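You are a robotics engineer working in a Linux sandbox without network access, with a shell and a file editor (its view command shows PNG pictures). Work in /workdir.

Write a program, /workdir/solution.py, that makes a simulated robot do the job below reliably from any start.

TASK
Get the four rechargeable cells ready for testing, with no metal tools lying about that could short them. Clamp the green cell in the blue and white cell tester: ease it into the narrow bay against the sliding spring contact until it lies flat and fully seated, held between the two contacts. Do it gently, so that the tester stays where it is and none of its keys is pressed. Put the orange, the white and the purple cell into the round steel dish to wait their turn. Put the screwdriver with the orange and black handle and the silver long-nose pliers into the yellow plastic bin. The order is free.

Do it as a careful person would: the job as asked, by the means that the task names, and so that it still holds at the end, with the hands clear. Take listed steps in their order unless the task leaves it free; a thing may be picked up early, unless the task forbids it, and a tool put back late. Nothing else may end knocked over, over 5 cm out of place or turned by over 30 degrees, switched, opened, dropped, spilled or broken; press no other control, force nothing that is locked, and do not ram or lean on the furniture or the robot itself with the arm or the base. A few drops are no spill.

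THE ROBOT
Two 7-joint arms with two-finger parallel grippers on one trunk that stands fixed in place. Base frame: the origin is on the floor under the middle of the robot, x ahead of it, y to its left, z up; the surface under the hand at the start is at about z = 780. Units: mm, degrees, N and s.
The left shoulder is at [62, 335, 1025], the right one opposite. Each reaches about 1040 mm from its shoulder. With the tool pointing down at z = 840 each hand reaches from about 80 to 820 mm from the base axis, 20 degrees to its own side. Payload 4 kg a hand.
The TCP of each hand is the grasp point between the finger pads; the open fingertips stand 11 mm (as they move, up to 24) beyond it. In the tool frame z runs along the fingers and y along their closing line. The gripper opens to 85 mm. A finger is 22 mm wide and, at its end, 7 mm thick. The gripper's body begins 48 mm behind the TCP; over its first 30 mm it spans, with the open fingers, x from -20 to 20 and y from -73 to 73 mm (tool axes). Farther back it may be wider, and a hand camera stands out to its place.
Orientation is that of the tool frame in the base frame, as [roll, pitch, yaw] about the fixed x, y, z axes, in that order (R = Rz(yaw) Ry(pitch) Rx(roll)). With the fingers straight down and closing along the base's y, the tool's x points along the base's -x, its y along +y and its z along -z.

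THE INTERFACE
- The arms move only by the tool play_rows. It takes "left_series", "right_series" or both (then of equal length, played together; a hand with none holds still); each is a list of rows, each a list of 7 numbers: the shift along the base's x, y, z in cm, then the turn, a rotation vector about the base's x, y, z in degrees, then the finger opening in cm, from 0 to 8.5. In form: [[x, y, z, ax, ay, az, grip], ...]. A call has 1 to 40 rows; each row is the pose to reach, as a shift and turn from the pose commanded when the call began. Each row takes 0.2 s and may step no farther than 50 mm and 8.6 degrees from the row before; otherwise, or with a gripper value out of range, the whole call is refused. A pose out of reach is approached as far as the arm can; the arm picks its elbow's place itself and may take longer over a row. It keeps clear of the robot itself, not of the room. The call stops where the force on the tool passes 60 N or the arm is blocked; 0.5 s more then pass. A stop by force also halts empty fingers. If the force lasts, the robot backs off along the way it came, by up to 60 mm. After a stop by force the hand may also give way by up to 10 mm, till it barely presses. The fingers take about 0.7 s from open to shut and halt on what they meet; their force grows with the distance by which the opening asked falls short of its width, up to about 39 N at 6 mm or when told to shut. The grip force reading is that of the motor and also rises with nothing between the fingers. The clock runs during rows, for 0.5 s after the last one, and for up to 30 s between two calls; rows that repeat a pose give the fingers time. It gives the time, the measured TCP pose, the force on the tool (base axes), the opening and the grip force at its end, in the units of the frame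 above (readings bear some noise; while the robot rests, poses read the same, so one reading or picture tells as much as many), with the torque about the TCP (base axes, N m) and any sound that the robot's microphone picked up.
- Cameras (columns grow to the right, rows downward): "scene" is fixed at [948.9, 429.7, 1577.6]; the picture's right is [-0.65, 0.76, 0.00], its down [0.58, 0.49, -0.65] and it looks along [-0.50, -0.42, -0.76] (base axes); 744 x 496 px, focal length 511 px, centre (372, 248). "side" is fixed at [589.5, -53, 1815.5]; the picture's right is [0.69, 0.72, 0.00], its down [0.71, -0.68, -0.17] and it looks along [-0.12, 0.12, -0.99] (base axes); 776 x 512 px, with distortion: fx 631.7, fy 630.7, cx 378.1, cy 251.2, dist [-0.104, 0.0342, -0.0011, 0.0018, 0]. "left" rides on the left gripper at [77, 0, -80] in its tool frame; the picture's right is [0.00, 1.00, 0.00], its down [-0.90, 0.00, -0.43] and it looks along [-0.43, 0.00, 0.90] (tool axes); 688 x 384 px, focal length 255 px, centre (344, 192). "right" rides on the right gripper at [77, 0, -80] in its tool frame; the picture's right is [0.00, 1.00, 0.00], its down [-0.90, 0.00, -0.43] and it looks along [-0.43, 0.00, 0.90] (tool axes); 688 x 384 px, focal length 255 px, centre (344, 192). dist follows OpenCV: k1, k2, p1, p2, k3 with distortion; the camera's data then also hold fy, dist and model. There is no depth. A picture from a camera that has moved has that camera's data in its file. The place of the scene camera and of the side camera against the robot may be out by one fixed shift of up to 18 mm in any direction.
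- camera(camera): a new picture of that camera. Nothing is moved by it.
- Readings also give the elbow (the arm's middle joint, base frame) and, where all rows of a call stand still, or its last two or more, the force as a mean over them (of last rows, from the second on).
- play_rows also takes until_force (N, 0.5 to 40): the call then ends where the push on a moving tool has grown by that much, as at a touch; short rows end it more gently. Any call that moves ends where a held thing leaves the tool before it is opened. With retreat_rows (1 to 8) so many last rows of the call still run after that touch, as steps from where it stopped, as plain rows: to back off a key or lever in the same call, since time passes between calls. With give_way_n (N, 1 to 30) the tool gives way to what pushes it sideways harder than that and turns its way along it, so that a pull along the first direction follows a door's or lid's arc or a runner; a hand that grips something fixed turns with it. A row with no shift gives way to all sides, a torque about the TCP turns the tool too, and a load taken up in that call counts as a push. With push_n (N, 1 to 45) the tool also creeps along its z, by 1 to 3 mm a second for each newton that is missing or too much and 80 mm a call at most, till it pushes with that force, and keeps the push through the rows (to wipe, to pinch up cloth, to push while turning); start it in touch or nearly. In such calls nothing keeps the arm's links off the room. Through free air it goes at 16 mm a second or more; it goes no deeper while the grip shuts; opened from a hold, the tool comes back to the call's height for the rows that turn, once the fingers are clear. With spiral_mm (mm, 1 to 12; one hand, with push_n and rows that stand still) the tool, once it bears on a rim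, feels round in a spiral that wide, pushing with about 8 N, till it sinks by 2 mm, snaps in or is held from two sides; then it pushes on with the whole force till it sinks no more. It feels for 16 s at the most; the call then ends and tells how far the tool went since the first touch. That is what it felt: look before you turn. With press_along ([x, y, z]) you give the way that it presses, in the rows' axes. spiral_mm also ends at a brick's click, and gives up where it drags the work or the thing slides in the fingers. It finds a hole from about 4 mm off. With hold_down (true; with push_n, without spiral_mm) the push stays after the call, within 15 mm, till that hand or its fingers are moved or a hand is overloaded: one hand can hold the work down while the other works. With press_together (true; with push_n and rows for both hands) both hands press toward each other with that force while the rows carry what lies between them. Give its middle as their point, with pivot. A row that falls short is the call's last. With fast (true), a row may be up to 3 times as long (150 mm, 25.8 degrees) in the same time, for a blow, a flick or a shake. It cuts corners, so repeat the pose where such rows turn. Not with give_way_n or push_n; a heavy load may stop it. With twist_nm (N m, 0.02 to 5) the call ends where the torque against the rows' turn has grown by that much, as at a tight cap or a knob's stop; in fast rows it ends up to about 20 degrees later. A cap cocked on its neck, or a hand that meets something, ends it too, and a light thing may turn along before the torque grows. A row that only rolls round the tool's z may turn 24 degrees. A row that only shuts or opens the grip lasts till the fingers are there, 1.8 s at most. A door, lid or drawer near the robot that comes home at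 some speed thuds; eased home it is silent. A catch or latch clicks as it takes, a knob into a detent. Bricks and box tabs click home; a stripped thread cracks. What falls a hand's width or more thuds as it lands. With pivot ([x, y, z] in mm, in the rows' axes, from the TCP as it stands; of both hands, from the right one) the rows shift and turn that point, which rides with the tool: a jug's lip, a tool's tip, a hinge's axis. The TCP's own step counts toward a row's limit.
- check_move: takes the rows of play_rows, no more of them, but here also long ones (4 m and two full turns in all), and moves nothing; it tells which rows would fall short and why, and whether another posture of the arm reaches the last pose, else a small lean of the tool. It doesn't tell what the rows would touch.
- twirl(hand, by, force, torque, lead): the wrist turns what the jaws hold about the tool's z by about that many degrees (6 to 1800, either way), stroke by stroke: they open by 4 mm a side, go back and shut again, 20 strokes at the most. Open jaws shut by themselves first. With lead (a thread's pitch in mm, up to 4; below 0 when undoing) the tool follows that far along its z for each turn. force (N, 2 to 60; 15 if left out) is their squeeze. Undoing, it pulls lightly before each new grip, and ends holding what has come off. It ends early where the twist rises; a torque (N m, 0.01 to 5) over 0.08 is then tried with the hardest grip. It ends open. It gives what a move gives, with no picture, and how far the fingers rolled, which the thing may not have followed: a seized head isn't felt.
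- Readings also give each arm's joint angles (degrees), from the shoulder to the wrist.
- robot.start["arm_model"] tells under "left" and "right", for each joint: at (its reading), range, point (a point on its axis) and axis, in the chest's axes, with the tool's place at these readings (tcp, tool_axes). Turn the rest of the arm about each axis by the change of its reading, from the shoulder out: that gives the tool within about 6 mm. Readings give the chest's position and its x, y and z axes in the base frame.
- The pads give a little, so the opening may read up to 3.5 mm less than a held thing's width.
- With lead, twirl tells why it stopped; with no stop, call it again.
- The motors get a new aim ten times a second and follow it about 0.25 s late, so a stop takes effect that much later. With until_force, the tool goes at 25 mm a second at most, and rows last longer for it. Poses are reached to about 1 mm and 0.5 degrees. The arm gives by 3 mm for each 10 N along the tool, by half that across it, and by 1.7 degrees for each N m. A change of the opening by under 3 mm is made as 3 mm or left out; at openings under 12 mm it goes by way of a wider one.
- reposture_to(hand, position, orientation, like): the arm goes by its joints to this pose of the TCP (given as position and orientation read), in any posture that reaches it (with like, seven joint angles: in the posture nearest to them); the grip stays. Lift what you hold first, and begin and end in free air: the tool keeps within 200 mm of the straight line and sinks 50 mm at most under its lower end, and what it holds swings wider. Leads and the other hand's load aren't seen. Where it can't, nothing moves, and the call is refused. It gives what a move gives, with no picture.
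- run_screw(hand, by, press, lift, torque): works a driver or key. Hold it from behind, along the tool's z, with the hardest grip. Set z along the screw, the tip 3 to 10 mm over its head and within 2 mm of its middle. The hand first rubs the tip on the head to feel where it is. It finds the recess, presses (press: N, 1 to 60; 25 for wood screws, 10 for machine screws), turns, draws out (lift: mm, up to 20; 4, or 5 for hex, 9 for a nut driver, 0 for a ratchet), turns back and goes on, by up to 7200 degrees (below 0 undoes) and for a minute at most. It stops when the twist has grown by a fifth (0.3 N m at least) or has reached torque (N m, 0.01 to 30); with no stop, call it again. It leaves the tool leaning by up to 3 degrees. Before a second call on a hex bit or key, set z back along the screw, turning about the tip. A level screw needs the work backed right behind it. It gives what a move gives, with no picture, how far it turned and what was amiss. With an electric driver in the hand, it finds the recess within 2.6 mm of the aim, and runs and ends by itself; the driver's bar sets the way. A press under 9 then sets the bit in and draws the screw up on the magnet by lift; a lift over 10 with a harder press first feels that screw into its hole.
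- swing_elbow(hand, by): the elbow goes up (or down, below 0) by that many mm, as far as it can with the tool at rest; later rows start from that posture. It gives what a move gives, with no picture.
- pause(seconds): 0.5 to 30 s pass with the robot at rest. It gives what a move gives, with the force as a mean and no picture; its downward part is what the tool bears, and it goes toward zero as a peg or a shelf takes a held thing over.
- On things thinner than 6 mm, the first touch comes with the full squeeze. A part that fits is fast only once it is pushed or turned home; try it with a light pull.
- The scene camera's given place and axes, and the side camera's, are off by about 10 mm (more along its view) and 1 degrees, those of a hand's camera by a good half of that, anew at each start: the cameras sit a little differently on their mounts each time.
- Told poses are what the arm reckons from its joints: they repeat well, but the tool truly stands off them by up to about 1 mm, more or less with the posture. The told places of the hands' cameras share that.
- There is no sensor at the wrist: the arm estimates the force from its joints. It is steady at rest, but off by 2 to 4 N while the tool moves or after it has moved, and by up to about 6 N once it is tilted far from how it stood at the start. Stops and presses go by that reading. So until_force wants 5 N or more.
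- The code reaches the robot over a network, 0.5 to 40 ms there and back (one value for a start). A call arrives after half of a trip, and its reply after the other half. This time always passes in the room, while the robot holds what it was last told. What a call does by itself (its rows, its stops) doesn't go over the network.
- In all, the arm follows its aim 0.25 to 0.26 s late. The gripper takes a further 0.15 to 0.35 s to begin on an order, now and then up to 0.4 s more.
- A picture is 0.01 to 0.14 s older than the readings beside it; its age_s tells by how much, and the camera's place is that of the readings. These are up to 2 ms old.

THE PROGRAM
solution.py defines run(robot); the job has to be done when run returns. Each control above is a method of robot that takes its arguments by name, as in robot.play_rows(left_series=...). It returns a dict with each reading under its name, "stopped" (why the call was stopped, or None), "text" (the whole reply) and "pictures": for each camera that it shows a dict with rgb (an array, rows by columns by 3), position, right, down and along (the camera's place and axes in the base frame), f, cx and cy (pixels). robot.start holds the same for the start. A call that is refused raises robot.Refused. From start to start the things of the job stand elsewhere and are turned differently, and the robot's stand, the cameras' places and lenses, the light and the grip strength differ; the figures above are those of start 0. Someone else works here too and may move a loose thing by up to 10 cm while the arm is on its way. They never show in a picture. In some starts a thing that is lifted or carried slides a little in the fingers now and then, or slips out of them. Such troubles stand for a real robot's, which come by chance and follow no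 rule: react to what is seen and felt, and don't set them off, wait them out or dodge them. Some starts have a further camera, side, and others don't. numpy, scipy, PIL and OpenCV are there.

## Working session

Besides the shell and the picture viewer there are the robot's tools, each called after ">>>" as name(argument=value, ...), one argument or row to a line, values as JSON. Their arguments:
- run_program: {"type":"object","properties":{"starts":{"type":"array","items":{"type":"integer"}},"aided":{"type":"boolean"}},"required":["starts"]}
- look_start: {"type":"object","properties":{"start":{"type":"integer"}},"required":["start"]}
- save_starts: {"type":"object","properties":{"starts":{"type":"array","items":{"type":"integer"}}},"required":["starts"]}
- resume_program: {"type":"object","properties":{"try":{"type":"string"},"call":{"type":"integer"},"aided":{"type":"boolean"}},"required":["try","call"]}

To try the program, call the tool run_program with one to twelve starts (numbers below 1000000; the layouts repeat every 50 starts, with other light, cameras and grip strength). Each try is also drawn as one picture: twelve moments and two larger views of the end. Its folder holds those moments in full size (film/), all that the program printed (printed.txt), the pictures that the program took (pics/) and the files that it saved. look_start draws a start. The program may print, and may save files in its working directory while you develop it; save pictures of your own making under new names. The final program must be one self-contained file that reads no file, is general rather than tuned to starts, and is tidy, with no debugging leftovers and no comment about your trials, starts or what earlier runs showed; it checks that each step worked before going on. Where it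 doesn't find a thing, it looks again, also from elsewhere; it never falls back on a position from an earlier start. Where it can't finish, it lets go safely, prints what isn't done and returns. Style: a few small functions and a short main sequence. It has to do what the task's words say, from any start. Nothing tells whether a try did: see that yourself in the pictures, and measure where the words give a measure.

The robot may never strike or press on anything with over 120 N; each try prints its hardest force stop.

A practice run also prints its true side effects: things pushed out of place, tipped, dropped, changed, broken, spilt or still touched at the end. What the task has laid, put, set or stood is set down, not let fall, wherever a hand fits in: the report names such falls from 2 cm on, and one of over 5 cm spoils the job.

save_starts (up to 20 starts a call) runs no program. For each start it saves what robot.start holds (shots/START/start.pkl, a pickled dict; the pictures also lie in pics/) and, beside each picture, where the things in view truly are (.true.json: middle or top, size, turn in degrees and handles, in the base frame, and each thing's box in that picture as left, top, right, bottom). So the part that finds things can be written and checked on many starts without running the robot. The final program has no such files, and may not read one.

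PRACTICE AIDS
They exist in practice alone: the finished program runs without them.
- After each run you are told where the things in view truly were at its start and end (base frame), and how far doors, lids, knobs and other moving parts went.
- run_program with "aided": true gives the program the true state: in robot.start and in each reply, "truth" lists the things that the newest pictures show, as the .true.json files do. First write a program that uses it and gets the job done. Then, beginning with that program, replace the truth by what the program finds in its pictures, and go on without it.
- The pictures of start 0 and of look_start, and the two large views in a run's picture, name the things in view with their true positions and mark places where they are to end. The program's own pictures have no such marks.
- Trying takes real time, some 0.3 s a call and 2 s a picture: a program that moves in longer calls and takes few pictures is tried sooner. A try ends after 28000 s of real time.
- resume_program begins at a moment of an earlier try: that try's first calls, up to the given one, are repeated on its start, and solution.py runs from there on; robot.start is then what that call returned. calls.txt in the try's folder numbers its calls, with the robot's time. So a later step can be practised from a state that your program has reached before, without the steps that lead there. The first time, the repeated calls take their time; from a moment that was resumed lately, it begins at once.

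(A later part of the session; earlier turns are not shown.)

```bash
cd /workdir; cat src/e_plan.py src/f_job.py
```

```text
# ---------------------------------------------------------------- planning

Grasp = namedtuple('Grasp', 'merit tool width')    # tool: the tool's pose in the thing's frame
Placing = namedtuple('Placing', 'merit thing tool')    # poses in the frame of the thing's home


def lowest(poses, gaps):
    """Height of the hand's lowest point as the fingers go through these gaps."""
    balls = np.vstack([hand_balls(gap) for gap in gaps])
    return (carry(poses, balls[:, :3])[..., 2] - balls[:, 3]).min(-1)


def lean(tool):
    """How far a grip leans round the axis of a round thing."""
    return np.degrees(np.arcsin(tool[2, 1])) * np.sign(tool[1, 1])


def neighbours(thing, things, around, radius):
    return [other for other in things
            if other is not thing and other.pose is not None and apart(other.pose, around) < radius]


def plan_grasp(arm, thing, things):
    """The best grip: deep, upright, in reach, clear of the other things and unlike those that failed."""
    shape, options = thing.shape, []
    around, floor = neighbours(thing, things, thing.pose, 400), min(1.2, shape.axis - shape.bite)
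    if thing.home.name == 'tester' and thing.home.encloses(thing.pose):
        around, floor = [other for other in around if other is not thing.home], BAY_WALL + 0.5
    leans = np.array([0, 3, 5, 7, 9, 12, 15, 20, 25, 32, 40])
    leans = np.union1d(leans, -leans)
    flip, pitch, roll = grid((0, 180), leans, leans[abs(leans) < 30])
    for x, y, yaw, width in shape.grips:
        tools = frame(x, y, shape.axis, yaw + flip, pitch, roll) @ DOWN @ frame(z=shape.bite - fingertip(width))
        lost = np.maximum(floor - lowest(tools, (width, width + SPREAD)), 0) / -tools[:, 2, 2]
        tools = tools @ frame(z=-lost)
        room = clearance(thing.pose @ tools, hand_balls(width + SPREAD), around)
        merit = (np.minimum(room, 8) + 2 * np.minimum(room - 2, 0) - 10 * (lost / shape.bite) ** 2
                 - abs(pitch) / 12 - abs(roll) * (0.1 if shape.round else width / 30) - np.hypot(x, y) / 20
                 - arm.strain(thing.pose @ tools))
        for tried in thing.tried:
            merit -= 2 * (apart(tools, tried) < 15) * (abs(tools - tried)[:, :3, :3].max((1, 2)) < 0.15)
        options.append(Grasp(merit.max(), tools[merit.argmax()], width))
    return max(options, key=lambda grasp: grasp.merit)


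def plan_placing(arm, thing, grasp, things):
    """The best place in the thing's home: clear of the walls, and beside what lies there."""
    shape, home = thing.shape, thing.home
    contents = [other for other in neighbours(thing, things, home.pose, 115) if other.home is home]
    length, breadth = np.multiply(home.shape.room, 0.7)
    x, y, yaw = grid(np.linspace(-length, length, 21), np.linspace(-breadth, breadth, 17), range(0, 360, 10))
    places = home.pose @ frame(x, y, home.shape.floor, yaw)
    places = places[clearance(places, shape.body[::2], [home]) > 5]
    places = places[::1 + len(places) // 700]
    outward = apart(places @ frame(*shape.body[:, :3].mean(0)), home.pose)
    worth = np.minimum(clearance(places, shape.body, contents), 8) / 4 + outward / 30

    index, roll = grid(range(len(places)), np.arange(-18, 19, 6) - lean(grasp.tool) if shape.round else [0])
    places, worth = places[index.astype(int)], worth[index.astype(int)]
    tools = places @ frame(z=shape.axis, roll=roll) @ frame(z=-shape.axis) @ grasp.tool
    gap = grasp.width + SPREAD / 2
    hand = hand_balls(gap)
    room = np.minimum(clearance(tools, hand, [home]), clearance(places, shape.body, [home]))
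    drop = np.maximum(places[:, 2, 3] + 0.5 - lowest(tools, (grasp.width, gap)), 0)
    merit = (np.minimum(room, 8) + np.minimum(clearance(tools, hand, contents), 8) / 4 + worth
             - drop - 3 * abs(tools[:, 2, 1]) - arm.strain(tools))
    best = merit.argmax()
    return Placing(merit[best], *inverse(home.pose) @ [places[best], frame(z=drop[best] + 0.5) @ tools[best]])



# ---------------------------------------------------------------- the job

def survey(arms, wanted, things):
    """Look over the bench for those of the wanted things that are lost, anew from other sides."""
    for _ in GLANCES:
        lost = [thing for thing in wanted if thing.pose is None]
        if lost:
            views = [view for arm in arms for view in arm.scan()]
            for thing in lost:
                spot(thing, views, things)


def calibrate(arm, thing):
    """Find the hand camera's true place by looking at one thing from all sides."""
    for _ in range(ATTEMPTS):
        views = arm.scan()
        if spot(thing, views, []):
            x, y, _ = thing.middle()
            views += [arm.overlook(x, y, thing.shape.axis + rise, turn)
                      for turn, rise in ((-135, 190), (-45, 290), (45, 190), (135, 290))]
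            if fit_mount(arm, thing, views) > thing.shape.least:
                return
        thing.pose = None
    raise Trouble(f'the {thing.name} cannot be found')


def confirm(arm, thing, things):
    """Look whether a thing, its neighbours and the load are still where they were; give its match."""
    grasp, view = arm.grasp, arm.look()
    before = {other: other.pose for other in neighbours(arm.load, things, thing.pose, 220)}
    matches = {other: spot(other, [view], things) for other in before}
    if not matches[thing]:
        thing.pose = None
        raise Trouble(f'the {thing.name} is not where it was')
    for other, pose in before.items():
        if apart(other.pose, pose) > 8 and not other.done:
            raise Trouble(f'the {other.name} has moved')
    if arm.load and apart(arm.grasp.tool, grasp.tool) > 4:
        raise Trouble('it has slid in the fingers')
    return matches[thing]


def pick_up(arms, thing, things):
    """Take a thing with the arm that is best placed for it, and give that arm."""
    options = []
    for arm in arms:
        grasp = plan_grasp(arm, thing, things)
        if thing.home.name != 'tester':
            options.append((grasp.merit + plan_placing(arm, thing, grasp, things).merit, arm, grasp))
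        elif arm.side == 'right':
            options.append((grasp.merit, arm, grasp))
    _, arm, grasp = max(options, key=lambda option: option[0])
    thing.tried.append(grasp.tool)
    arm.travel(arm.above(thing.pose @ grasp.tool))
    arm.set_grip(grasp.width + SPREAD)
    match = confirm(arm, thing, things)
    arm.lower(arm.above(thing.pose @ grasp.tool, 50))
    if max(match, confirm(arm, thing, things)) < thing.shape.least:
        thing.pose = None
        raise Trouble('it does not look right from near by')
    arm.move(arm.above(thing.pose @ grasp.tool, 40))
    if arm.lower(thing.pose @ grasp.tool) > 3:
        raise Trouble('the fingers met something')
    arm.load, arm.grasp = thing, grasp
    arm.set_grip(0)
    if not max(grasp.width - 6, 1.5) < arm.gap < grasp.width + 5:
        arm.release()
        raise Trouble('the fingers did not take it')
    arm.rise()
    arm.check_hold()
    arm.look()
    return arm


def approach(arm, target, rise, things):
    """Carry the load to a little above a tool pose, given in its home's frame."""
    home = arm.load.home
    arm.travel(arm.above(home.pose @ target))
    arm.check_hold()
    confirm(arm, home, things)
    arm.lower(arm.above(home.pose @ target, rise))
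    arm.check_hold()
    confirm(arm, home, things)


def put_away(arm, thing, things):
    """Set the load down in the dish or the bin, and see that it lies there."""
    home = thing.home
    placing = plan_placing(arm, thing, arm.grasp, things)
    approach(arm, placing.tool, home.shape.axis + 8, things)
    if arm.lower(home.pose @ placing.tool) > 15:
        raise Trouble('the hand met something')
    arm.release()
    thing.pose = home.pose @ placing.thing
    arm.rise()
    arm.set_grip(85)
    check_home(thing, [arm.look()], things)


def check_home(thing, views, things):
    if not spot(thing, views, things):
        thing.pose = None
    thing.done = thing.pose is not None and thing.home.encloses(thing.pose)


def seat(arm, cell, things):
    """Set the cell's front against the fixed contact, lower its tail along the spring, press it flat."""
    tester = cell.home

    def target(along, height, tilt):
        tool = arm.grasp.tool
        return (frame(along, 0, tester.shape.floor + height, pitch=tilt)
                @ frame(yaw=0 if tool[0, 0] > 0 else 180, roll=-lean(tool)) @ frame(z=-cell.shape.axis) @ tool)

    approach(arm, target(-2, 14, 13), 40, things)
    arm.move(tester.pose @ target(-2, 40, 13))
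    if arm.lower(tester.pose @ target(-2, 14, 13)) > 3:
        raise Trouble('it met the edge of the bay')
    arm.move(tester.pose @ target(0.5, 14, 13), step=1)
    arm.move(tester.pose @ target(0.75, 11.85, 6.5), step=0.7)
    arm.move(tester.pose @ target(1, 9.7, 0), step=0.7)
    arm.release()
    cell.pose = tester.pose @ frame(z=tester.shape.floor)
    arm.move(arm.above(arm.aim, 25), step=10)
    for _ in range(2):
        if cell.pose is not None and tester.encloses(cell.pose) and not cell.done:
            press(arm, cell)
            check_seat(arm, cell, things)


def press(arm, cell):
    """Press lightly on the cell's back with shut fingers."""
    top = cell.home.pose @ frame(z=cell.home.shape.floor + 2 * cell.shape.axis + fingertip(0), yaw=180) @ DOWN
    if apart(arm.aim, top) > 20:
        arm.travel(arm.above(top, 40))
    arm.set_grip(0)
    arm.move(arm.above(top, 15))
    arm.move(arm.above(top, -2.5), step=3, settle=2)
    arm.move(arm.above(top, 40), step=15)
    arm.set_grip(85)


def check_seat(arm, cell, things):
    """See from both sides whether the cell lies flat on the floor of the bay."""
    tester, views = cell.home, []
    for yaw in (90, 270):
        arm.travel(tester.pose @ frame(z=75, yaw=yaw, pitch=-10) @ DOWN)
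        views.append(arm.look())
    spot(tester, views, things)
    axis = frame(z=cell.shape.axis)
    seated = tester.pose @ frame(z=tester.shape.floor) @ axis
    off, match = fit(views, cell.shape, lambda values, view: view.local(seated @ frame(*values) @ inverse(axis)),
                     (5, 5, 5, 5, 5), (7, 4, 2, 1))
    cell.done = match > cell.shape.least and (abs(off) < (4, 3, 2.5, 5, 4)).all()
    if not cell.done and not spot(cell, views, things):
        cell.pose = None


def put_back(arm):
    """Set the load down where it was taken from."""
    place = arm.load.pose @ arm.grasp.tool
    arm.travel(arm.above(place))
    arm.lower(place)
    arm.release()
    arm.rise()


def transfer(arms, thing, things):
    """Bring a thing to its home, trying again after any trouble."""
    for _ in range(ATTEMPTS):
        try:
            survey(arms, (thing.home, thing), things)
            if thing.pose is None or thing.home.pose is None:
                break
            arm = next((arm for arm in arms if arm.load), None)
            if arm is None and thing.home.name != 'tester' and thing.home.encloses(thing.pose):
                thing.done = True
            else:
                (seat if thing.home.name == 'tester' else put_away)(arm or pick_up(arms, thing, things), thing, things)
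            if thing.done:
                return
        except Trouble as trouble:
            print(f'{thing.name}: {trouble}')
    for arm in arms:
        if arm.load:
            put_back(arm)


def recheck(arm, home, things):
    """Look into a container from above to see that all its things are still there."""
    if home.pose is not None:
        views = [arm.overlook(*home.middle()[:2], home.shape.axis + 190, turn) for turn in (-45, 45)]
        spot(home, views, things)
        for thing in things:
            if thing.home is home and thing.done:
                check_home(thing, views, things)


def run(robot):
    left, right = arms = Arm(robot, 'left'), Arm(robot, 'right')
    left.other, right.other = right, left
    tub, dish, tester = Thing('bin', bin_shape()), Thing('dish', dish_shape()), Thing('tester', tester_shape())
    job = [Thing('pliers', *map(pliers_shape, range(0, 30, 7)), home=tub),
           Thing('screwdriver', screwdriver_shape(), home=tub),
           *[Thing(f'{colour} cell', cell_shape(colour), home=dish) for colour in ('white', 'purple', 'orange')],
           Thing('green cell', cell_shape('green'), home=tester)]
    things = [tub, dish, tester] + job[::-1]
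    try:
        calibrate(left, tub)
        calibrate(right, tester)
        survey(arms, things, things)
        for _ in range(2):
            if not all(thing.done for thing in job):
                for thing in job:
                    if not thing.done:
                        transfer(arms, thing, things)
                recheck(left, tub, things)
                recheck(left, dish, things)
        left.park()
        right.park()
    except Trouble as trouble:
        print(f'Stopped: {trouble}.')
    for thing in job:
        if not thing.done:
            print(f'Not done: the {thing.name} was not seen to be in the {thing.home.name}.')
```

```bash
cd /workdir; ls runs/012_start11 runs/012_start11/film; cat dev/logs.py; python3 dev/logs.py runs/012_start11 "[18,23,24,25]"; cat runs/012_start11/calls.txt | sed -n 40,80p | cut -c1-250
```

```text
runs/012_start11:
calls.txt
film
film.png
log.pkl
log.txt
pics
printed.txt
solution.py

runs/012_start11/film:
00_0s.png
01_37s.png
02_77s.png
03_113s.png
04_152s.png
05_209s.png
06_270s.png
07_355s.png
08_440s.png
09_546s.png
10_682s.png
11_843s.png
import pickle,glob,cv2,os
import numpy as np
def load(run):
    L=pickle.load(open(run+'/log.pkl','rb')); F=sorted(f for f in glob.glob(run+'/pics/*.png') if not os.path.basename(f).startswith('000') and ('left' in f or 'right' in f))
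    F.sort(key=lambda f:int(os.path.basename(f).split('_')[0]))
    assert len(F)==len(L),(len(F),len(L))
    for e,f in zip(L,F): e['file']=f
    return L
def rgb(e): return cv2.imread(e['file'])[...,::-1].copy()
if __name__=='__main__':
    import sys; from mont import mont
    L=load(sys.argv[1]); idx=eval(sys.argv[2])
    mont([rgb(L[i]) for i in idx],int(sys.argv[3]) if len(sys.argv)>3 else 3,'/workdir/view/a.jpg',list(idx))
40 124.3 s reposture_to
41 125.6 s play_rows
42 125.6 s camera
43 126.4 s play_rows
44 130.5 s reposture_to
45 134.2 s reposture_to
46 134.2 s camera
47 136.5 s reposture_to
48 136.5 s camera
49 151.7 s reposture_to
50 155.8 s reposture_to
51 158.1 s play_rows
52 158.1 s camera
53 165.5 s reposture_to
54 165.5 s camera
55 169.5 s reposture_to
56 169.5 s camera
57 173.7 s reposture_to
58 178.3 s reposture_to
59 179.1 s play_rows
60 179.1 s camera
61 181.8 s reposture_to
62 182.6 s play_rows
63 182.6 s camera
64 193.6 s reposture_to
65 201.3 s reposture_to
66 202.6 s play_rows
67 202.6 s camera
68 208.9 s play_rows
69 208.9 s camera
70 209.7 s play_rows
71 211.8 s play_rows
72 213.7 s play_rows
73 214.8 s play_rows
74 216.0 s play_rows
75 217.3 s play_rows
76 219.2 s play_rows
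77 222.0 s play_rows
78 231.6 s reposture_to
79 233.3 s play_rows
80 233.3 s camera
```

```bash
cd /workdir; grep -n "JOB pliers" -A90 runs/012_start4/log.txt | cut -c1-200
```

```text
52:JOB pliers
53-    GRASP left 7.8 [-3.   0.  23.7] [ 0. -0.  0.] 17
54-    PLACE left 8.9 [-15.7  -0.    3.5] 170.0
55-    GRASP right 4.9 [-57.   22.6  23.8] [  0.  -0. 158.] 7
56-    PLACE right 11.8 [-15.7  30.6   3.5] 170.0
57-   137.7 right transfer/pick_up/travel/swing [649.1 -12.  990.5] gap 85.1 F [2.4 1.3 1.4] j7 54.1  
58-   139.8 right transfer/pick_up/set_grip/move [649.2 -12.2 990.1] gap 23.2 F [2.5 1.3 1.4] j7 54.1  
59-LOOK 16 transfer/pick_up/confirm/look
60-    SPOT dish 0.72 [576.  124.4 780. ] -68.1 err [-2.3  2.3  0. ] 0.0  
61-    SPOT pliers 0.81 [694.7  66.7 780. ] 102.2 err [-2.5 -4.6  0.5] -0.2  
62-   146.3 right transfer/pick_up/lower/move [684.5   6.1 853.4] gap 23.2 F [-0.4 -0.4  2.8] j7 53.6  
63-LOOK 17 transfer/pick_up/confirm/look
64-    SPOT dish 0.87 [577.8 125.  780. ] -74.2 err [-2.   0.5  0. ] 0.0  
65-    SPOT pliers 0.79 [694.7  66.4 780. ] 101.8 err [-2.8 -4.5  0.5] -0.6  
66-   147.3 right transfer/transfer/pick_up/move [683.7   5.7 844.6] gap 23.2 F [1.9 0.4 1.5] j7 53.8  
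67-   149.4 right transfer/pick_up/lower/move [684.1   5.6 804.5] gap 23.2 F [ 3.1 -0.1  5.1] j7 54.0  
68-   151.7 right transfer/pick_up/set_grip/move [684.2   5.9 804.5] gap 0.0 F [2.  1.2 3.2] j7 54.0  
69-   153.4 right pick_up/release/set_grip/move [684.4   5.4 804.8] gap 14.7 F [2.7 1.4 3.4] j7 54.0  
70-PRINT pliers: the fingers did not take it
71-    GRASP left 7.8 [-3.   0.  23.7] [ 0. -0.  0.] 17
72-    PLACE left 8.9 [-15.7  -0.    3.5] 170.0
73-    GRASP right 4.3 [-57.   22.6  23.8] [  0.  -0. -22.] 7
74-    PLACE right 11.9 [-54.9  36.7   3.5] 170.0
75-   157.4 right park/swing/rise/move [684.1   6.2 833.7] gap 14.7 F [2.  0.3 2.3] j7 53.7  
76-   158.9 right park/swing/rise/move [649.8 -13.6 990.3] gap 14.7 F [3.7 0.1 3.4] j7 53.4  
77-   162.9 right pick_up/travel/park/swing [ 249.6 -450.1 1150.1] gap 14.7 F [0.5 0.3 1.8] j7 4.9  
78-   167.1 left transfer/pick_up/travel/swing [677.6  70.3 989. ] gap 85.1 F [0.7 0.5 1.6] j7 57.3  
79-   169.2 left transfer/pick_up/set_grip/move [677.6  70.8 990.1] gap 33.3 F [0.8 0.  1.3] j7 57.4  
80-LOOK 18 transfer/pick_up/confirm/look
81-    SPOT dish 0.74 [582.3 126.1 780. ] -70.3 err [-1.4 -4.1  0. ] 0.0  
82-    SPOT pliers 0.73 [693.8 124.3 780. ] 130.2 err [-6.2 -0.9  0.5] -4.2 BAD JUMP 58 open2
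83-PRINT pliers: the pliers has moved
84-    GRASP left 6.3 [-6.3  0.  24.6] [ 0. -9.  0.] 17
85-    PLACE left 9.6 [-54.9   0.    3.5] 180.0
86-    GRASP right 1.03 [-55.2  32.4  25.5] [ -5.  -7. -29.] 7
87-    PLACE right 2.9 [-62.7  36.7   3.5] 150.0
88-   174.4 left transfer/pick_up/travel/swing [659.1 134.8 989.8] gap 33.3 F [ 0.5 -2.   1.8] j7 33.8  
89-   175.8 left transfer/pick_up/set_grip/move [659.  134.5 989.8] gap 33.3 F [ 0.5 -2.   1.8] j7 33.9  
90-LOOK 19 transfer/pick_up/confirm/look
91-    SPOT dish 0.75 [576.1 127.3 780. ] -71.6 err [0.6 1.9 0. ] 0.0 JUMP 6 
92-    SPOT pliers 0.75 [693.9 125.2 780. ] 129.6 err [-5.6 -1.5  0.5] -4.8  open2
93-   182.1 left transfer/pick_up/lower/move [696.3 120.8 854.6] gap 33.3 F [-0.8 -0.9  3.1] j7 33.2  
94-LOOK 20 transfer/pick_up/confirm/look
95-    SPOT dish 0.75 [576.9 126.4 780. ] -72.7 err [-0.5  1.2  0. ] 0.0  
96-    SPOT pliers 0.70 [610.4 205.1 780. ] -0.75 err [109.8   2.2   0.5] -135.2 BAD JUMP 115 open2
97-PRINT pliers: the pliers has moved
98-    GRASP left 4.0 [-72.   37.1  23.8] [  0.   0. 165.] 7
99-    PLACE left 1.87 [  7.8 -36.8   3.5] -10.0
100-    GRASP right 1.52 [-74.9  36.6  25. ] [  3.  -7. -15.] 7
101-    PLACE right 8.0 [62.7 30.6  3.5] 40.0
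102-   186.8 left park/swing/rise/move [690.1 123.  885.1] gap 33.3 F [0.8 0.3 0.4] j7 33.4  
103-   188.0 left park/swing/rise/move [659.1 134.6 990.3] gap 33.3 F [ 0.3 -1.2  0.9] j7 34.2  
104-   192.1 left pick_up/travel/park/swing [ 249.8  449.8 1150.2] gap 33.3 F [1.1 0.4 2. ] j7 5.1  
105-   200.0 right transfer/pick_up/travel/swing [507.3 205.2 990. ] gap 14.7 F [ 0.5 -0.1  2.1] j7 114.8  
106-   201.7 right transfer/pick_up/set_grip/move [507.3 205.2 990.1] gap 22.7 F [ 0.8 -0.2  1.9] j7 114.8  
107-LOOK 21 transfer/pick_up/confirm/look
108-    SPOT dish 0.74 [579.1 125.7 780. ] -73.4 err [-1.4 -0.9  0. ] 0.0  
109-    SPOT pliers 0.00   open2
110-PRINT pliers: the pliers is not where it was
111-   208.8 right overlook/travel/park/swing [ 249.5 -449.9 1149.6] gap 22.7 F [-0.3  0.3  2.1] j7 5.1  
112-   214.4 left scan/overlook/travel/swing [347.9 119.1 989.7] gap 33.3 F [ 0.2 -1.   3.8] j7 -92.0  
113-   215.3 left overlook/travel/lower/move [347.5 118.8 980.5] gap 33.3 F [-0.7 -1.   4.1] j7 -93.6  
114-LOOK 22 survey/scan/overlook/look
115-   219.2 left scan/overlook/travel/swing [683.8  70.8 989.8] gap 33.3 F [-1.1 -0.4  2. ] j7 -61.2  
116-   220.1 left overlook/travel/lower/move [683.8  71.3 980. ] gap 33.3 F [-0.5 -0.1  3. ] j7 -61.3  
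117-LOOK 23 survey/scan/overlook/look
118-   224.4 left overlook/travel/park/swing [ 249.8  449.6 1150.4] gap 33.3 F [ 1.3 -0.3  1.4] j7 5.0  
119-   229.0 right scan/overlook/travel/swing [ 378.3 -126.3  990.1] gap 22.7 F [2.2 1.6 3.2] j7 82.9  
120-LOOK 24 survey/scan/overlook/look
121-   231.7 right scan/overlook/travel/swing [ 622.5 -136.5  989.6] gap 22.7 F [ 3.  -0.6 -1. ] j7 76.4  
122-LOOK 25 survey/scan/overlook/look
123-    SPOT pliers 0.67 [695.1 125.7 780. ] 127.8 err [-6.1 -2.7  0.5] -6.6 BAD  open2
124-    GRASP left 5.7 [-4.1  0.  24.1] [  0.   3. 180.] 17
125-    PLACE left 9.9 [ 7.8 -0.   3.5] 0.0
126-    GRASP right 1.03 [-55.2  32.4  25.5] [ -5.  -7. -29.] 7
127-    PLACE right 2.9 [-62.7  36.7   3.5] 150.0
128-   243.6 right pick_up/travel/park/swing [ 249.3 -450.3 1149.7] gap 22.7 F [3.1 1.8 0.4] j7 4.9  
129-   251.6 left transfer/pick_up/travel/swing [684.5 126.7 989.4] gap 33.3 F [0.2 0.2 2.6] j7 -142.6  
130-   252.9 left transfer/pick_up/set_grip/move [684.4 126.9 989.9] gap 33.3 F [0.  0.2 2. ] j7 -142.6  
131-LOOK 26 transfer/pick_up/confirm/look
132-    SPOT dish 0.64 [578.6 127.3 780. ] -117.6 err [ 0.2 -0.6  0. ] 0.0  
133-    SPOT pliers 0.73 [695.1 126.9 780. ] 127.5 err [-5.2 -3.6  0.5] -6.9 BAD  open2
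134-   259.1 left transfer/pick_up/lower/move [697.3 123.7 853.7] gap 33.3 F [-0.1 -0.6  3.1] j7 -139.9  
135-LOOK 27 transfer/pick_up/confirm/look
136-    SPOT dish 0.84 [579.5 127.4 780. ] -117.6 err [ 0.2 -1.6  0. ] 0.0  
137-    SPOT pliers 0.70 [691.8 131.9 780. ] 127.1 err [ 0.6 -4.7  0.5] -7.3 BAD  open1
138-   260.7 left transfer/transfer/pick_up/move [694.3 128.3 844.7] gap 33.3 F [ 0.3 -0.5  2.2] j7 -139.0  
139-   262.8 left transfer/pick_up/lower/move [694.1 129.  803.7] gap 33.3 F [1.  0.6 2.6] j7 -138.4  
140-   264.7 left transfer/pick_up/set_grip/move [694.4 128.8 804.6] gap 16.3 F [ 0.9 -0.2  4.2] j7 -138.4  
141-   265.8 left transfer/pick_up/rise/move [694.3 128.9 833.6] gap 16.3 F [ 0.4 -0.8  0.1] j7 -138.7  
142-   267.1 left transfer/pick_up/rise/move [686.  131.7 990. ] gap 16.3 F [ 0.9 -1.   0.3] j7 -141.3  
```

View /workdir/view/a.jpg

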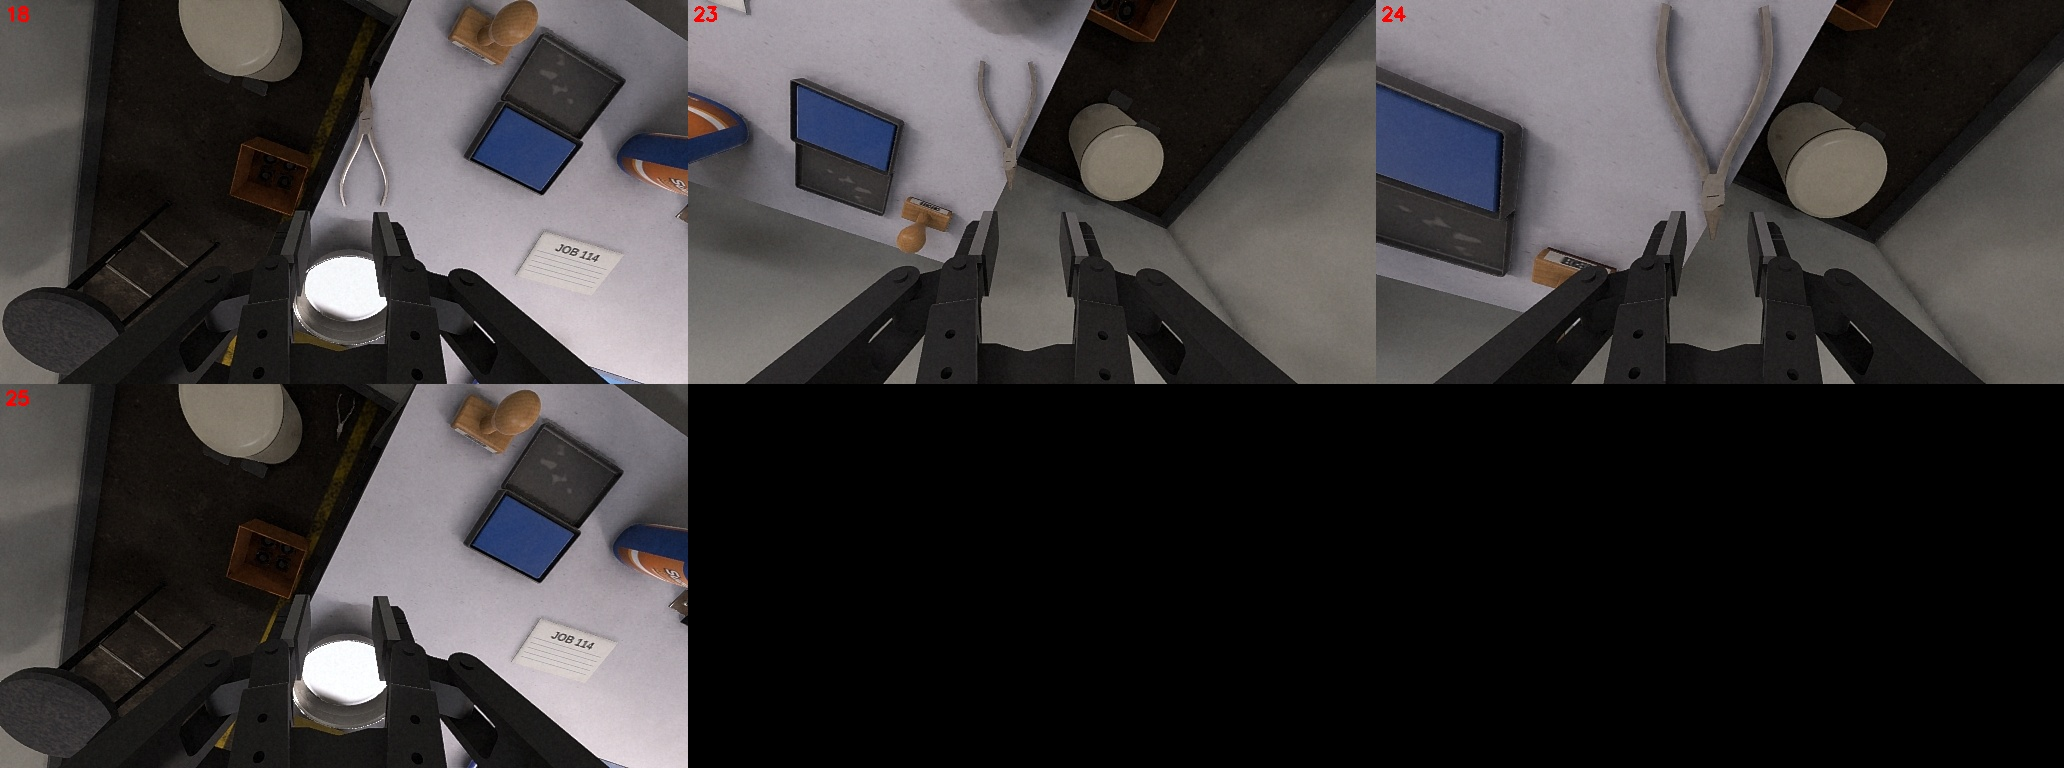

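View /workdir/runs/012_start11/film.png

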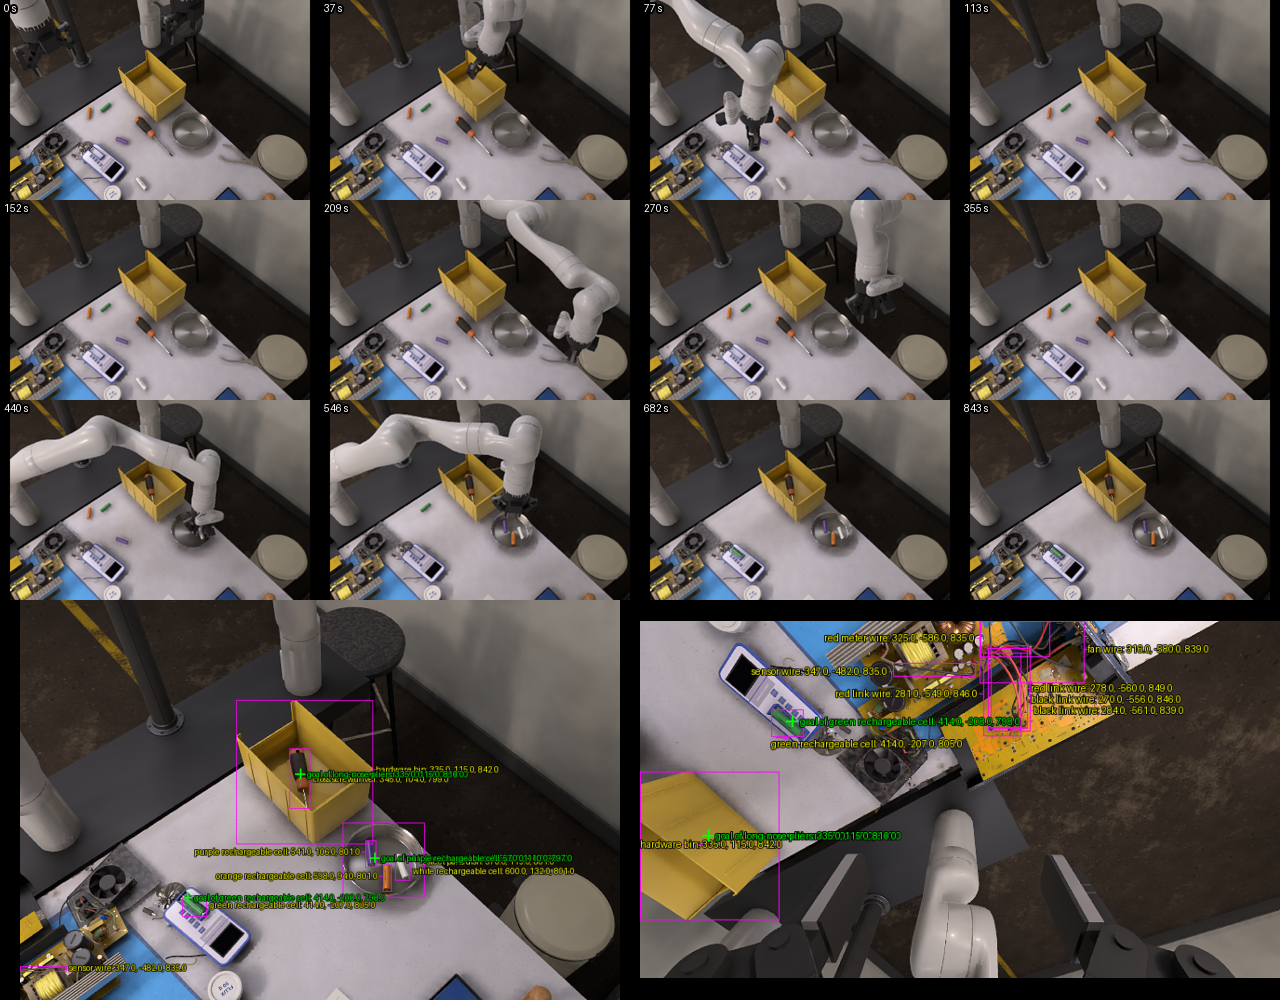

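```bash
cd /workdir; ls runs; grep -l "left the tool" runs/*/log.txt; grep -B4 "left the tool" runs/01[01]*/log.txt | cut -c1-220; cat dev/vis.py; cat dev/hook_log.py
```

```text
003_start0
004_start8
005_start8
006_start8
007_start8
008_start8
009_start8
010_start0
010_start28
011_start1
011_start10
011_start12
011_start13
011_start2
011_start21
011_start29
011_start3
011_start5
011_start6
011_start7
011_start9
012_start11
012_start4
012_start8
runs/011_start10/log.txt
runs/011_start7/log.txt
runs/012_start11/log.txt
runs/011_start10/log.txt-LOOK 19 transfer/transfer/pick_up/steady
runs/011_start10/log.txt-   167.0 right transfer/transfer/pick_up/move [523.1  19.9 849. ] gap 47.1 F [ 0.2  0.6 -0.9] j7 -38.3  
runs/011_start10/log.txt-   169.1 right transfer/pick_up/lower/move [523.   20.  807.7] gap 47.1 F [-0.2 -0.3  0.1] j7 -37.8  
runs/011_start10/log.txt-   171.0 right transfer/pick_up/set_grip/move [523.3  19.9 808.2] gap 33.1 F [-0.1 -0.2  0.1] j7 -38.2  
runs/011_start10/log.txt:   172.2 right transfer/pick_up/rise/move [523.2  19.8 838.9] gap 18.2 F [-0.6 -0.3 -0.2] j7 -38.6 stopped in row 3 (right hand): the held thing left the tool; the commanded pose is now the measu
--
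runs/011_start7/log.txt-   166.5 left transfer/transfer/pick_up/move [672.2  30.9 848.1] gap 47.2 F [-0.8 -0.5  0.9] j7 -26.8  
runs/011_start7/log.txt-   168.6 left transfer/pick_up/lower/move [672.2  30.9 808.3] gap 47.2 F [ 0.6  1.6 -0.6] j7 -26.6  
runs/011_start7/log.txt-   170.3 left transfer/pick_up/set_grip/move [672.   30.8 808.8] gap 33.6 F [ 0.6  0.8 -0.6] j7 -26.6  
runs/011_start7/log.txt-   171.5 left transfer/pick_up/rise/move [672.1  31.3 837.9] gap 33.6 F [ 1.2 -0.9 -0.7] j7 -26.7  
runs/011_start7/log.txt:   173.0 left transfer/pick_up/rise/move [661.6  35.9 988.9] gap 0.0 F [0.9 0.1 1.4] j7 -27.7 stopped in row 4 (left hand): the held thing left the tool; the commanded pose is now the measured one
import sys,time; sys.path.insert(0,'/workdir/dev')
from logs import *; from tr import *; from mont import mont
exec(''.join(open(f'/workdir/src/{f}.py').read() for f in ('a_head','b_things','c_see')))
from types import SimpleNamespace as NS
Grasp=namedtuple('Grasp','merit tool width')
SH={'tester':tester_shape(),'bin':bin_shape(),'dish':dish_shape(),'screwdriver':screwdriver_shape(),'pliers':pliers_shape(0),**{c+' cell':cell_shape(c) for c in('green','orange','purple','white')}}
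M0=frame(77,0,-80,yaw=90,roll=-25.4)
def view(e,arm,hide=True):
    arm.pose,arm.gap=e['tool'],e['gap']; arm.load=NS(shape=SH[e['load']]) if e['load'] else None; arm.grasp=Grasp(*e['grasp'][:3]) if e['grasp'] else None
    im=rgb(e); v=View({**e['pic'],'rgb':im},arm); v.rgb=im
    if arm.load and hide: v.hide(inverse(arm.grasp.tool@arm.mount),arm.load.shape.body)
    return v
def tpose(e,name):
    t=true_xyzyaw(name,e['truth'])
    return None if t is None else frame(*t)
def arms_of(run):
    M=pickle.load(open('/workdir/dev/mounts.pkl','rb'))[run]
    return {s:NS(mount=M[s],calibrated=True) for s in M}
def err(name,T,P):
    d=inverse(T)@P; a=heading(d)
    if 'cell' in name: a=(a+90)%180-90
    if name=='dish': a=0; d=P-T
    return np.array([d[0,3],d[1,3],a])
def draw(v,shape,pose,span=2,k=3,local=False,box=None):
    im=cv2.resize(v.rgb,None,fx=k,fy=k,interpolation=cv2.INTER_CUBIC); P=pose if local else v.local(pose); pts=[]
    for line in shape.edges:
        t=trace(v,line,P,span)
        if t:
            for a,b,w in zip(v.pixels(carry(P,t.points)),t.pixels,t.weights):
                cv2.circle(im,(a*k).astype(int).tolist(),1,(255,0,0),-1); cv2.circle(im,(b*k).astype(int).tolist(),1,(0,255,0) if w>.6 else (0,0,255),-1); pts.append(a*k)
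    if box:
        c=(np.min(pts,0)+np.max(pts,0))/2 if pts else np.array(im.shape[1::-1])/2; h=max(np.ptp(pts,axis=0).max()*.6+20,50) if pts else 500
        im=cv2.resize(cv2.getRectSubPix(im,(int(2*h),int(2*h)),tuple(map(float,c))),(box,box),interpolation=cv2.INTER_AREA)
    return im

def make():
    tester,dish,tub=Thing('tester',tester_shape()),Thing('dish',dish_shape()),Thing('bin',bin_shape())
    job=[Thing('pliers',*map(pliers_shape,(0,7,14,21,28)),home=tub),Thing('screwdriver',screwdriver_shape(),home=tub)]+[Thing(c+' cell',cell_shape(c),home=tester if c=='green' else dish) for c in ('white','purple','orange','green')]
    return {t.name:t for t in [tub,dish,tester]+job[::-1]}

# ======== DEV LOGGING
import pickle as _pk, time as _tm, sys as _sys, traceback as _tb
_LOG = []; _TRUTH = {}; _OUT = []; _ARMS = {}; _JOB = [None]; _THINGS = []
_print = print
def note(*a): _OUT.append(' '.join(str(np.round(x, 2 if np.max(np.abs(x)) < 2 else 1)) if isinstance(x, (float, np.floating, np.ndarray)) else str(x) for x in a))
def print(*a): note('PRINT', *a); _print(*a)
def _stack():
    f = _sys._getframe(2); names = []
    while f and len(names) < 4:
        n = f.f_code.co_name
        if n[0] not in '_<': names.append(n)
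        f = f.f_back
    return '/'.join(names[::-1])
_init0 = Arm.__init__
def _init(self, *a): _init0(self, *a); _ARMS[self.side] = self
Arm.__init__ = _init
_read0 = Arm.read
def _read(self, reply):
    _read0(self, reply); self.reply = reply
    if hasattr(self, 'aim'):
        note('  ', reply['time_s'], self.side, _stack(), self.pose[:3, 3], 'gap', self.gap, 'F', np.array(reply[self.side + '_force']), 'j7', reply[self.side + '_joint angles'][6], (reply['stopped'] or '')[:90], 'OOR' if 'out of reach' in reply['text'] else '')
Arm.read = _read
_view0 = View.__init__
def _view(self, pic, arm):
    _view0(self, pic, arm)
    _LOG.append(dict(pic={k: v for k, v in pic.items() if k != 'rgb'}, side=arm.side, tool=arm.pose, gap=arm.gap, truth=dict(_TRUTH), tag=_stack(), mount=arm.mount,
                     load=arm.load and arm.load.name, grasp=arm.grasp and tuple(arm.grasp), job=_JOB[0], known={t.name: t.pose for t in _THINGS}))
    self.index = len(_LOG) - 1; self.truth = dict(_TRUTH); note('LOOK', self.index, _LOG[-1]['tag'])
View.__init__ = _view
class _Robot:
    def __init__(self, robot): self._robot = robot
    def __getattr__(self, name): return getattr(self._robot, name)
    def camera(self, **k):
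        r = self._robot.camera(**k); _TRUTH.clear(); _TRUTH.update({t['name']: t for t in r.get('truth') or []}); return r
_thing0 = Thing.__init__
def _thing(self, *a, **k): _thing0(self, *a, **k); _THINGS.append(self)
Thing.__init__ = _thing
_spot0 = spot
def spot(thing, views, things):
    before = thing.pose; m = _spot0(thing, views, things)
    t = next((t for t in (true_xyzyaw(thing.name, v.truth) for v in views[::-1]) if t), None); e = ''
    if m and t:
        d = inverse(frame(*t)) @ thing.pose; a = 0 if thing.name == 'dish' else (heading(d) + 90) % 180 - 90 if 'cell' in thing.name else heading(d)
        e = f"err {np.round(d[:3, 3], 1)} {a:.1f}" + (' BAD' if np.hypot(*d[:2, 3]) > 6 or abs(a) > 6 else '')
    note('    SPOT', thing.name, f'{m:.2f}', *([thing.pose[:3, 3], float(heading(thing.pose))] if m else []), e, f'JUMP {apart(before, thing.pose):.0f}' if m and before is not None and apart(before, thing.pose) > 6 else '',
         'open' + str([s is thing.shape for s in thing.shapes].index(True)) if thing.shape is not thing.shapes[0] else '')
    return m
_fit0 = fit
def fit(views, shape, model, slack, *a, **k):
    r = _fit0(views, shape, model, slack, *a, **k)
    if len(slack) != 4: note('    FIT', {3: 'gauge', 5: 'seat', 9: 'mount'}[len(slack)], r[0], f'{r[1]:.2f}')
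    return r
_pg0 = plan_grasp
def plan_grasp(arm, thing, things):
    g = _pg0(arm, thing, things); note('    GRASP', arm.side, float(g.merit), g.tool[:3, 3], Rotation.from_matrix((g.tool @ DOWN)[:3, :3]).as_euler('xyz', degrees=True), g.width); return g
_pp0 = plan_placing
def plan_placing(arm, *a):
    p = _pp0(arm, *a); note('    PLACE', arm.side, float(p.merit), p.thing[:3, 3], float(heading(p.thing))); return p
_transfer0 = transfer
def transfer(arms, thing, *a):
    _JOB[0] = thing.name; note('JOB', thing.name); r = _transfer0(arms, thing, *a); _JOB[0] = None; return r
_run0 = run
def run(robot):
    t0 = _tm.time(); c0 = _tm.process_time()
    try: _run0(_Robot(robot))
    except Exception: print(_tb.format_exc())
    note('REAL', _tm.time() - t0, 'CPU', _tm.process_time() - c0)
    _pk.dump(_LOG, open('log.pkl', 'wb')); open('log.txt', 'w').write('\n'.join(_OUT) + '\n')
```

```bash
cd /workdir; python3 dev/logs.py runs/012_start4 "[16,17,18,19,20,27]"; sed -n 142,175p runs/012_start4/log.txt | cut -c1-200
```

```text
   267.1 left transfer/pick_up/rise/move [686.  131.7 990. ] gap 16.3 F [ 0.9 -1.   0.3] j7 -141.3  
LOOK 28 transfer/transfer/pick_up/look
    FIT gauge [ 6.7 -0.3  0.2] 0.31
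    PLACE left 8.4 [-54.9   0.    3.5] 180.0
   282.1 left put_away/approach/travel/swing [283.9 115.1 990.3] gap 16.3 F [1.2 0.  1.3] j7 136.5  
LOOK 29 put_away/approach/confirm/look
    FIT gauge [8.  0.  0.6] 0.22
    SPOT bin 0.94 [333.1 114.9 780. ] 0.01 err [-1.9 -0.1  0. ] 0.0  
    SPOT green cell 0.96 [259.4 -38.4 780. ] -47.4 err [-0.1 -0.7  0. ] 0.6  
    SPOT screwdriver 0.52 [459.3 -46.6 780. ] -8.7 err [-2.4 -1.1  0. ] 1.3  
   284.9 left put_away/approach/lower/move [282.1 114.8 942.4] gap 16.3 F [-0.2 -0.2  1.6] j7 134.7  
LOOK 30 put_away/approach/confirm/look
    FIT gauge [8.  0.1 1. ] 0.23
    SPOT bin 0.98 [333.9 114.9 780. ] 0.08 err [-1.1 -0.1  0. ] 0.1  
    SPOT green cell 0.65 [259.8 -38.4 780. ] -47.6 err [ 0.2 -0.4  0. ] 0.4  
    SPOT screwdriver 0.00   
   291.3 left transfer/put_away/lower/move [283.1 115.  809.5] gap 16.3 F [1.2 0.2 1.6] j7 128.7  
   293.0 left put_away/release/set_grip/move [283.  115.  809.4] gap 25.6 F [1.2 0.1 1.9] j7 128.7  
   294.1 left transfer/put_away/rise/move [283.2 114.5 839.3] gap 25.6 F [-0.2  0.1  0.1] j7 130.0  
   295.4 left transfer/put_away/rise/move [282.6 115.2 989.5] gap 25.6 F [-0.1 -1.  -0.1] j7 136.3  
   297.7 left transfer/put_away/set_grip/move [282.7 114.9 989.9] gap 85.1 F [ 0.5 -0.6  0.6] j7 136.3  
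LOOK 31 transfer/transfer/put_away/look
    SPOT pliers 0.93 [283.1 114.4 783.5] 179.3 err [-2.1 -0.8  0. ] -0.1  
JOB screwdriver
    GRASP left 8.0 [ 0.  -0.  28.5] [  0.  -0. 180.] 32
    PLACE left 7.1 [-54.9  -0.    3.5] -20.0
    GRASP right 8.0 [ 0.  -0.  28.5] [  0.  -0. 180.] 32
    PLACE right 7.1 [-54.9  -0.    3.5] -20.0
   309.6 left transfer/pick_up/travel/swing [459.  -46.6 990. ] gap 85.1 F [-0.3  0.2  1.1] j7 -29.7  
   311.3 left transfer/pick_up/set_grip/move [459.  -46.6 990. ] gap 48.3 F [-0.3  0.3  1. ] j7 -29.7  
LOOK 32 transfer/pick_up/confirm/look
    SPOT bin 0.76 [334.8 115.1 780. ] 0.21 err [-0.2  0.1  0. ] 0.2  
    SPOT dish 0.64 [578.7 128.2 780. ] -38.4 err [ 1.1 -0.8  0. ] 0.0  
    SPOT tester 0.93 [ 414.5 -206.9  780. ] 11.8 err [0.5 0.  0. ] 0.3  
```

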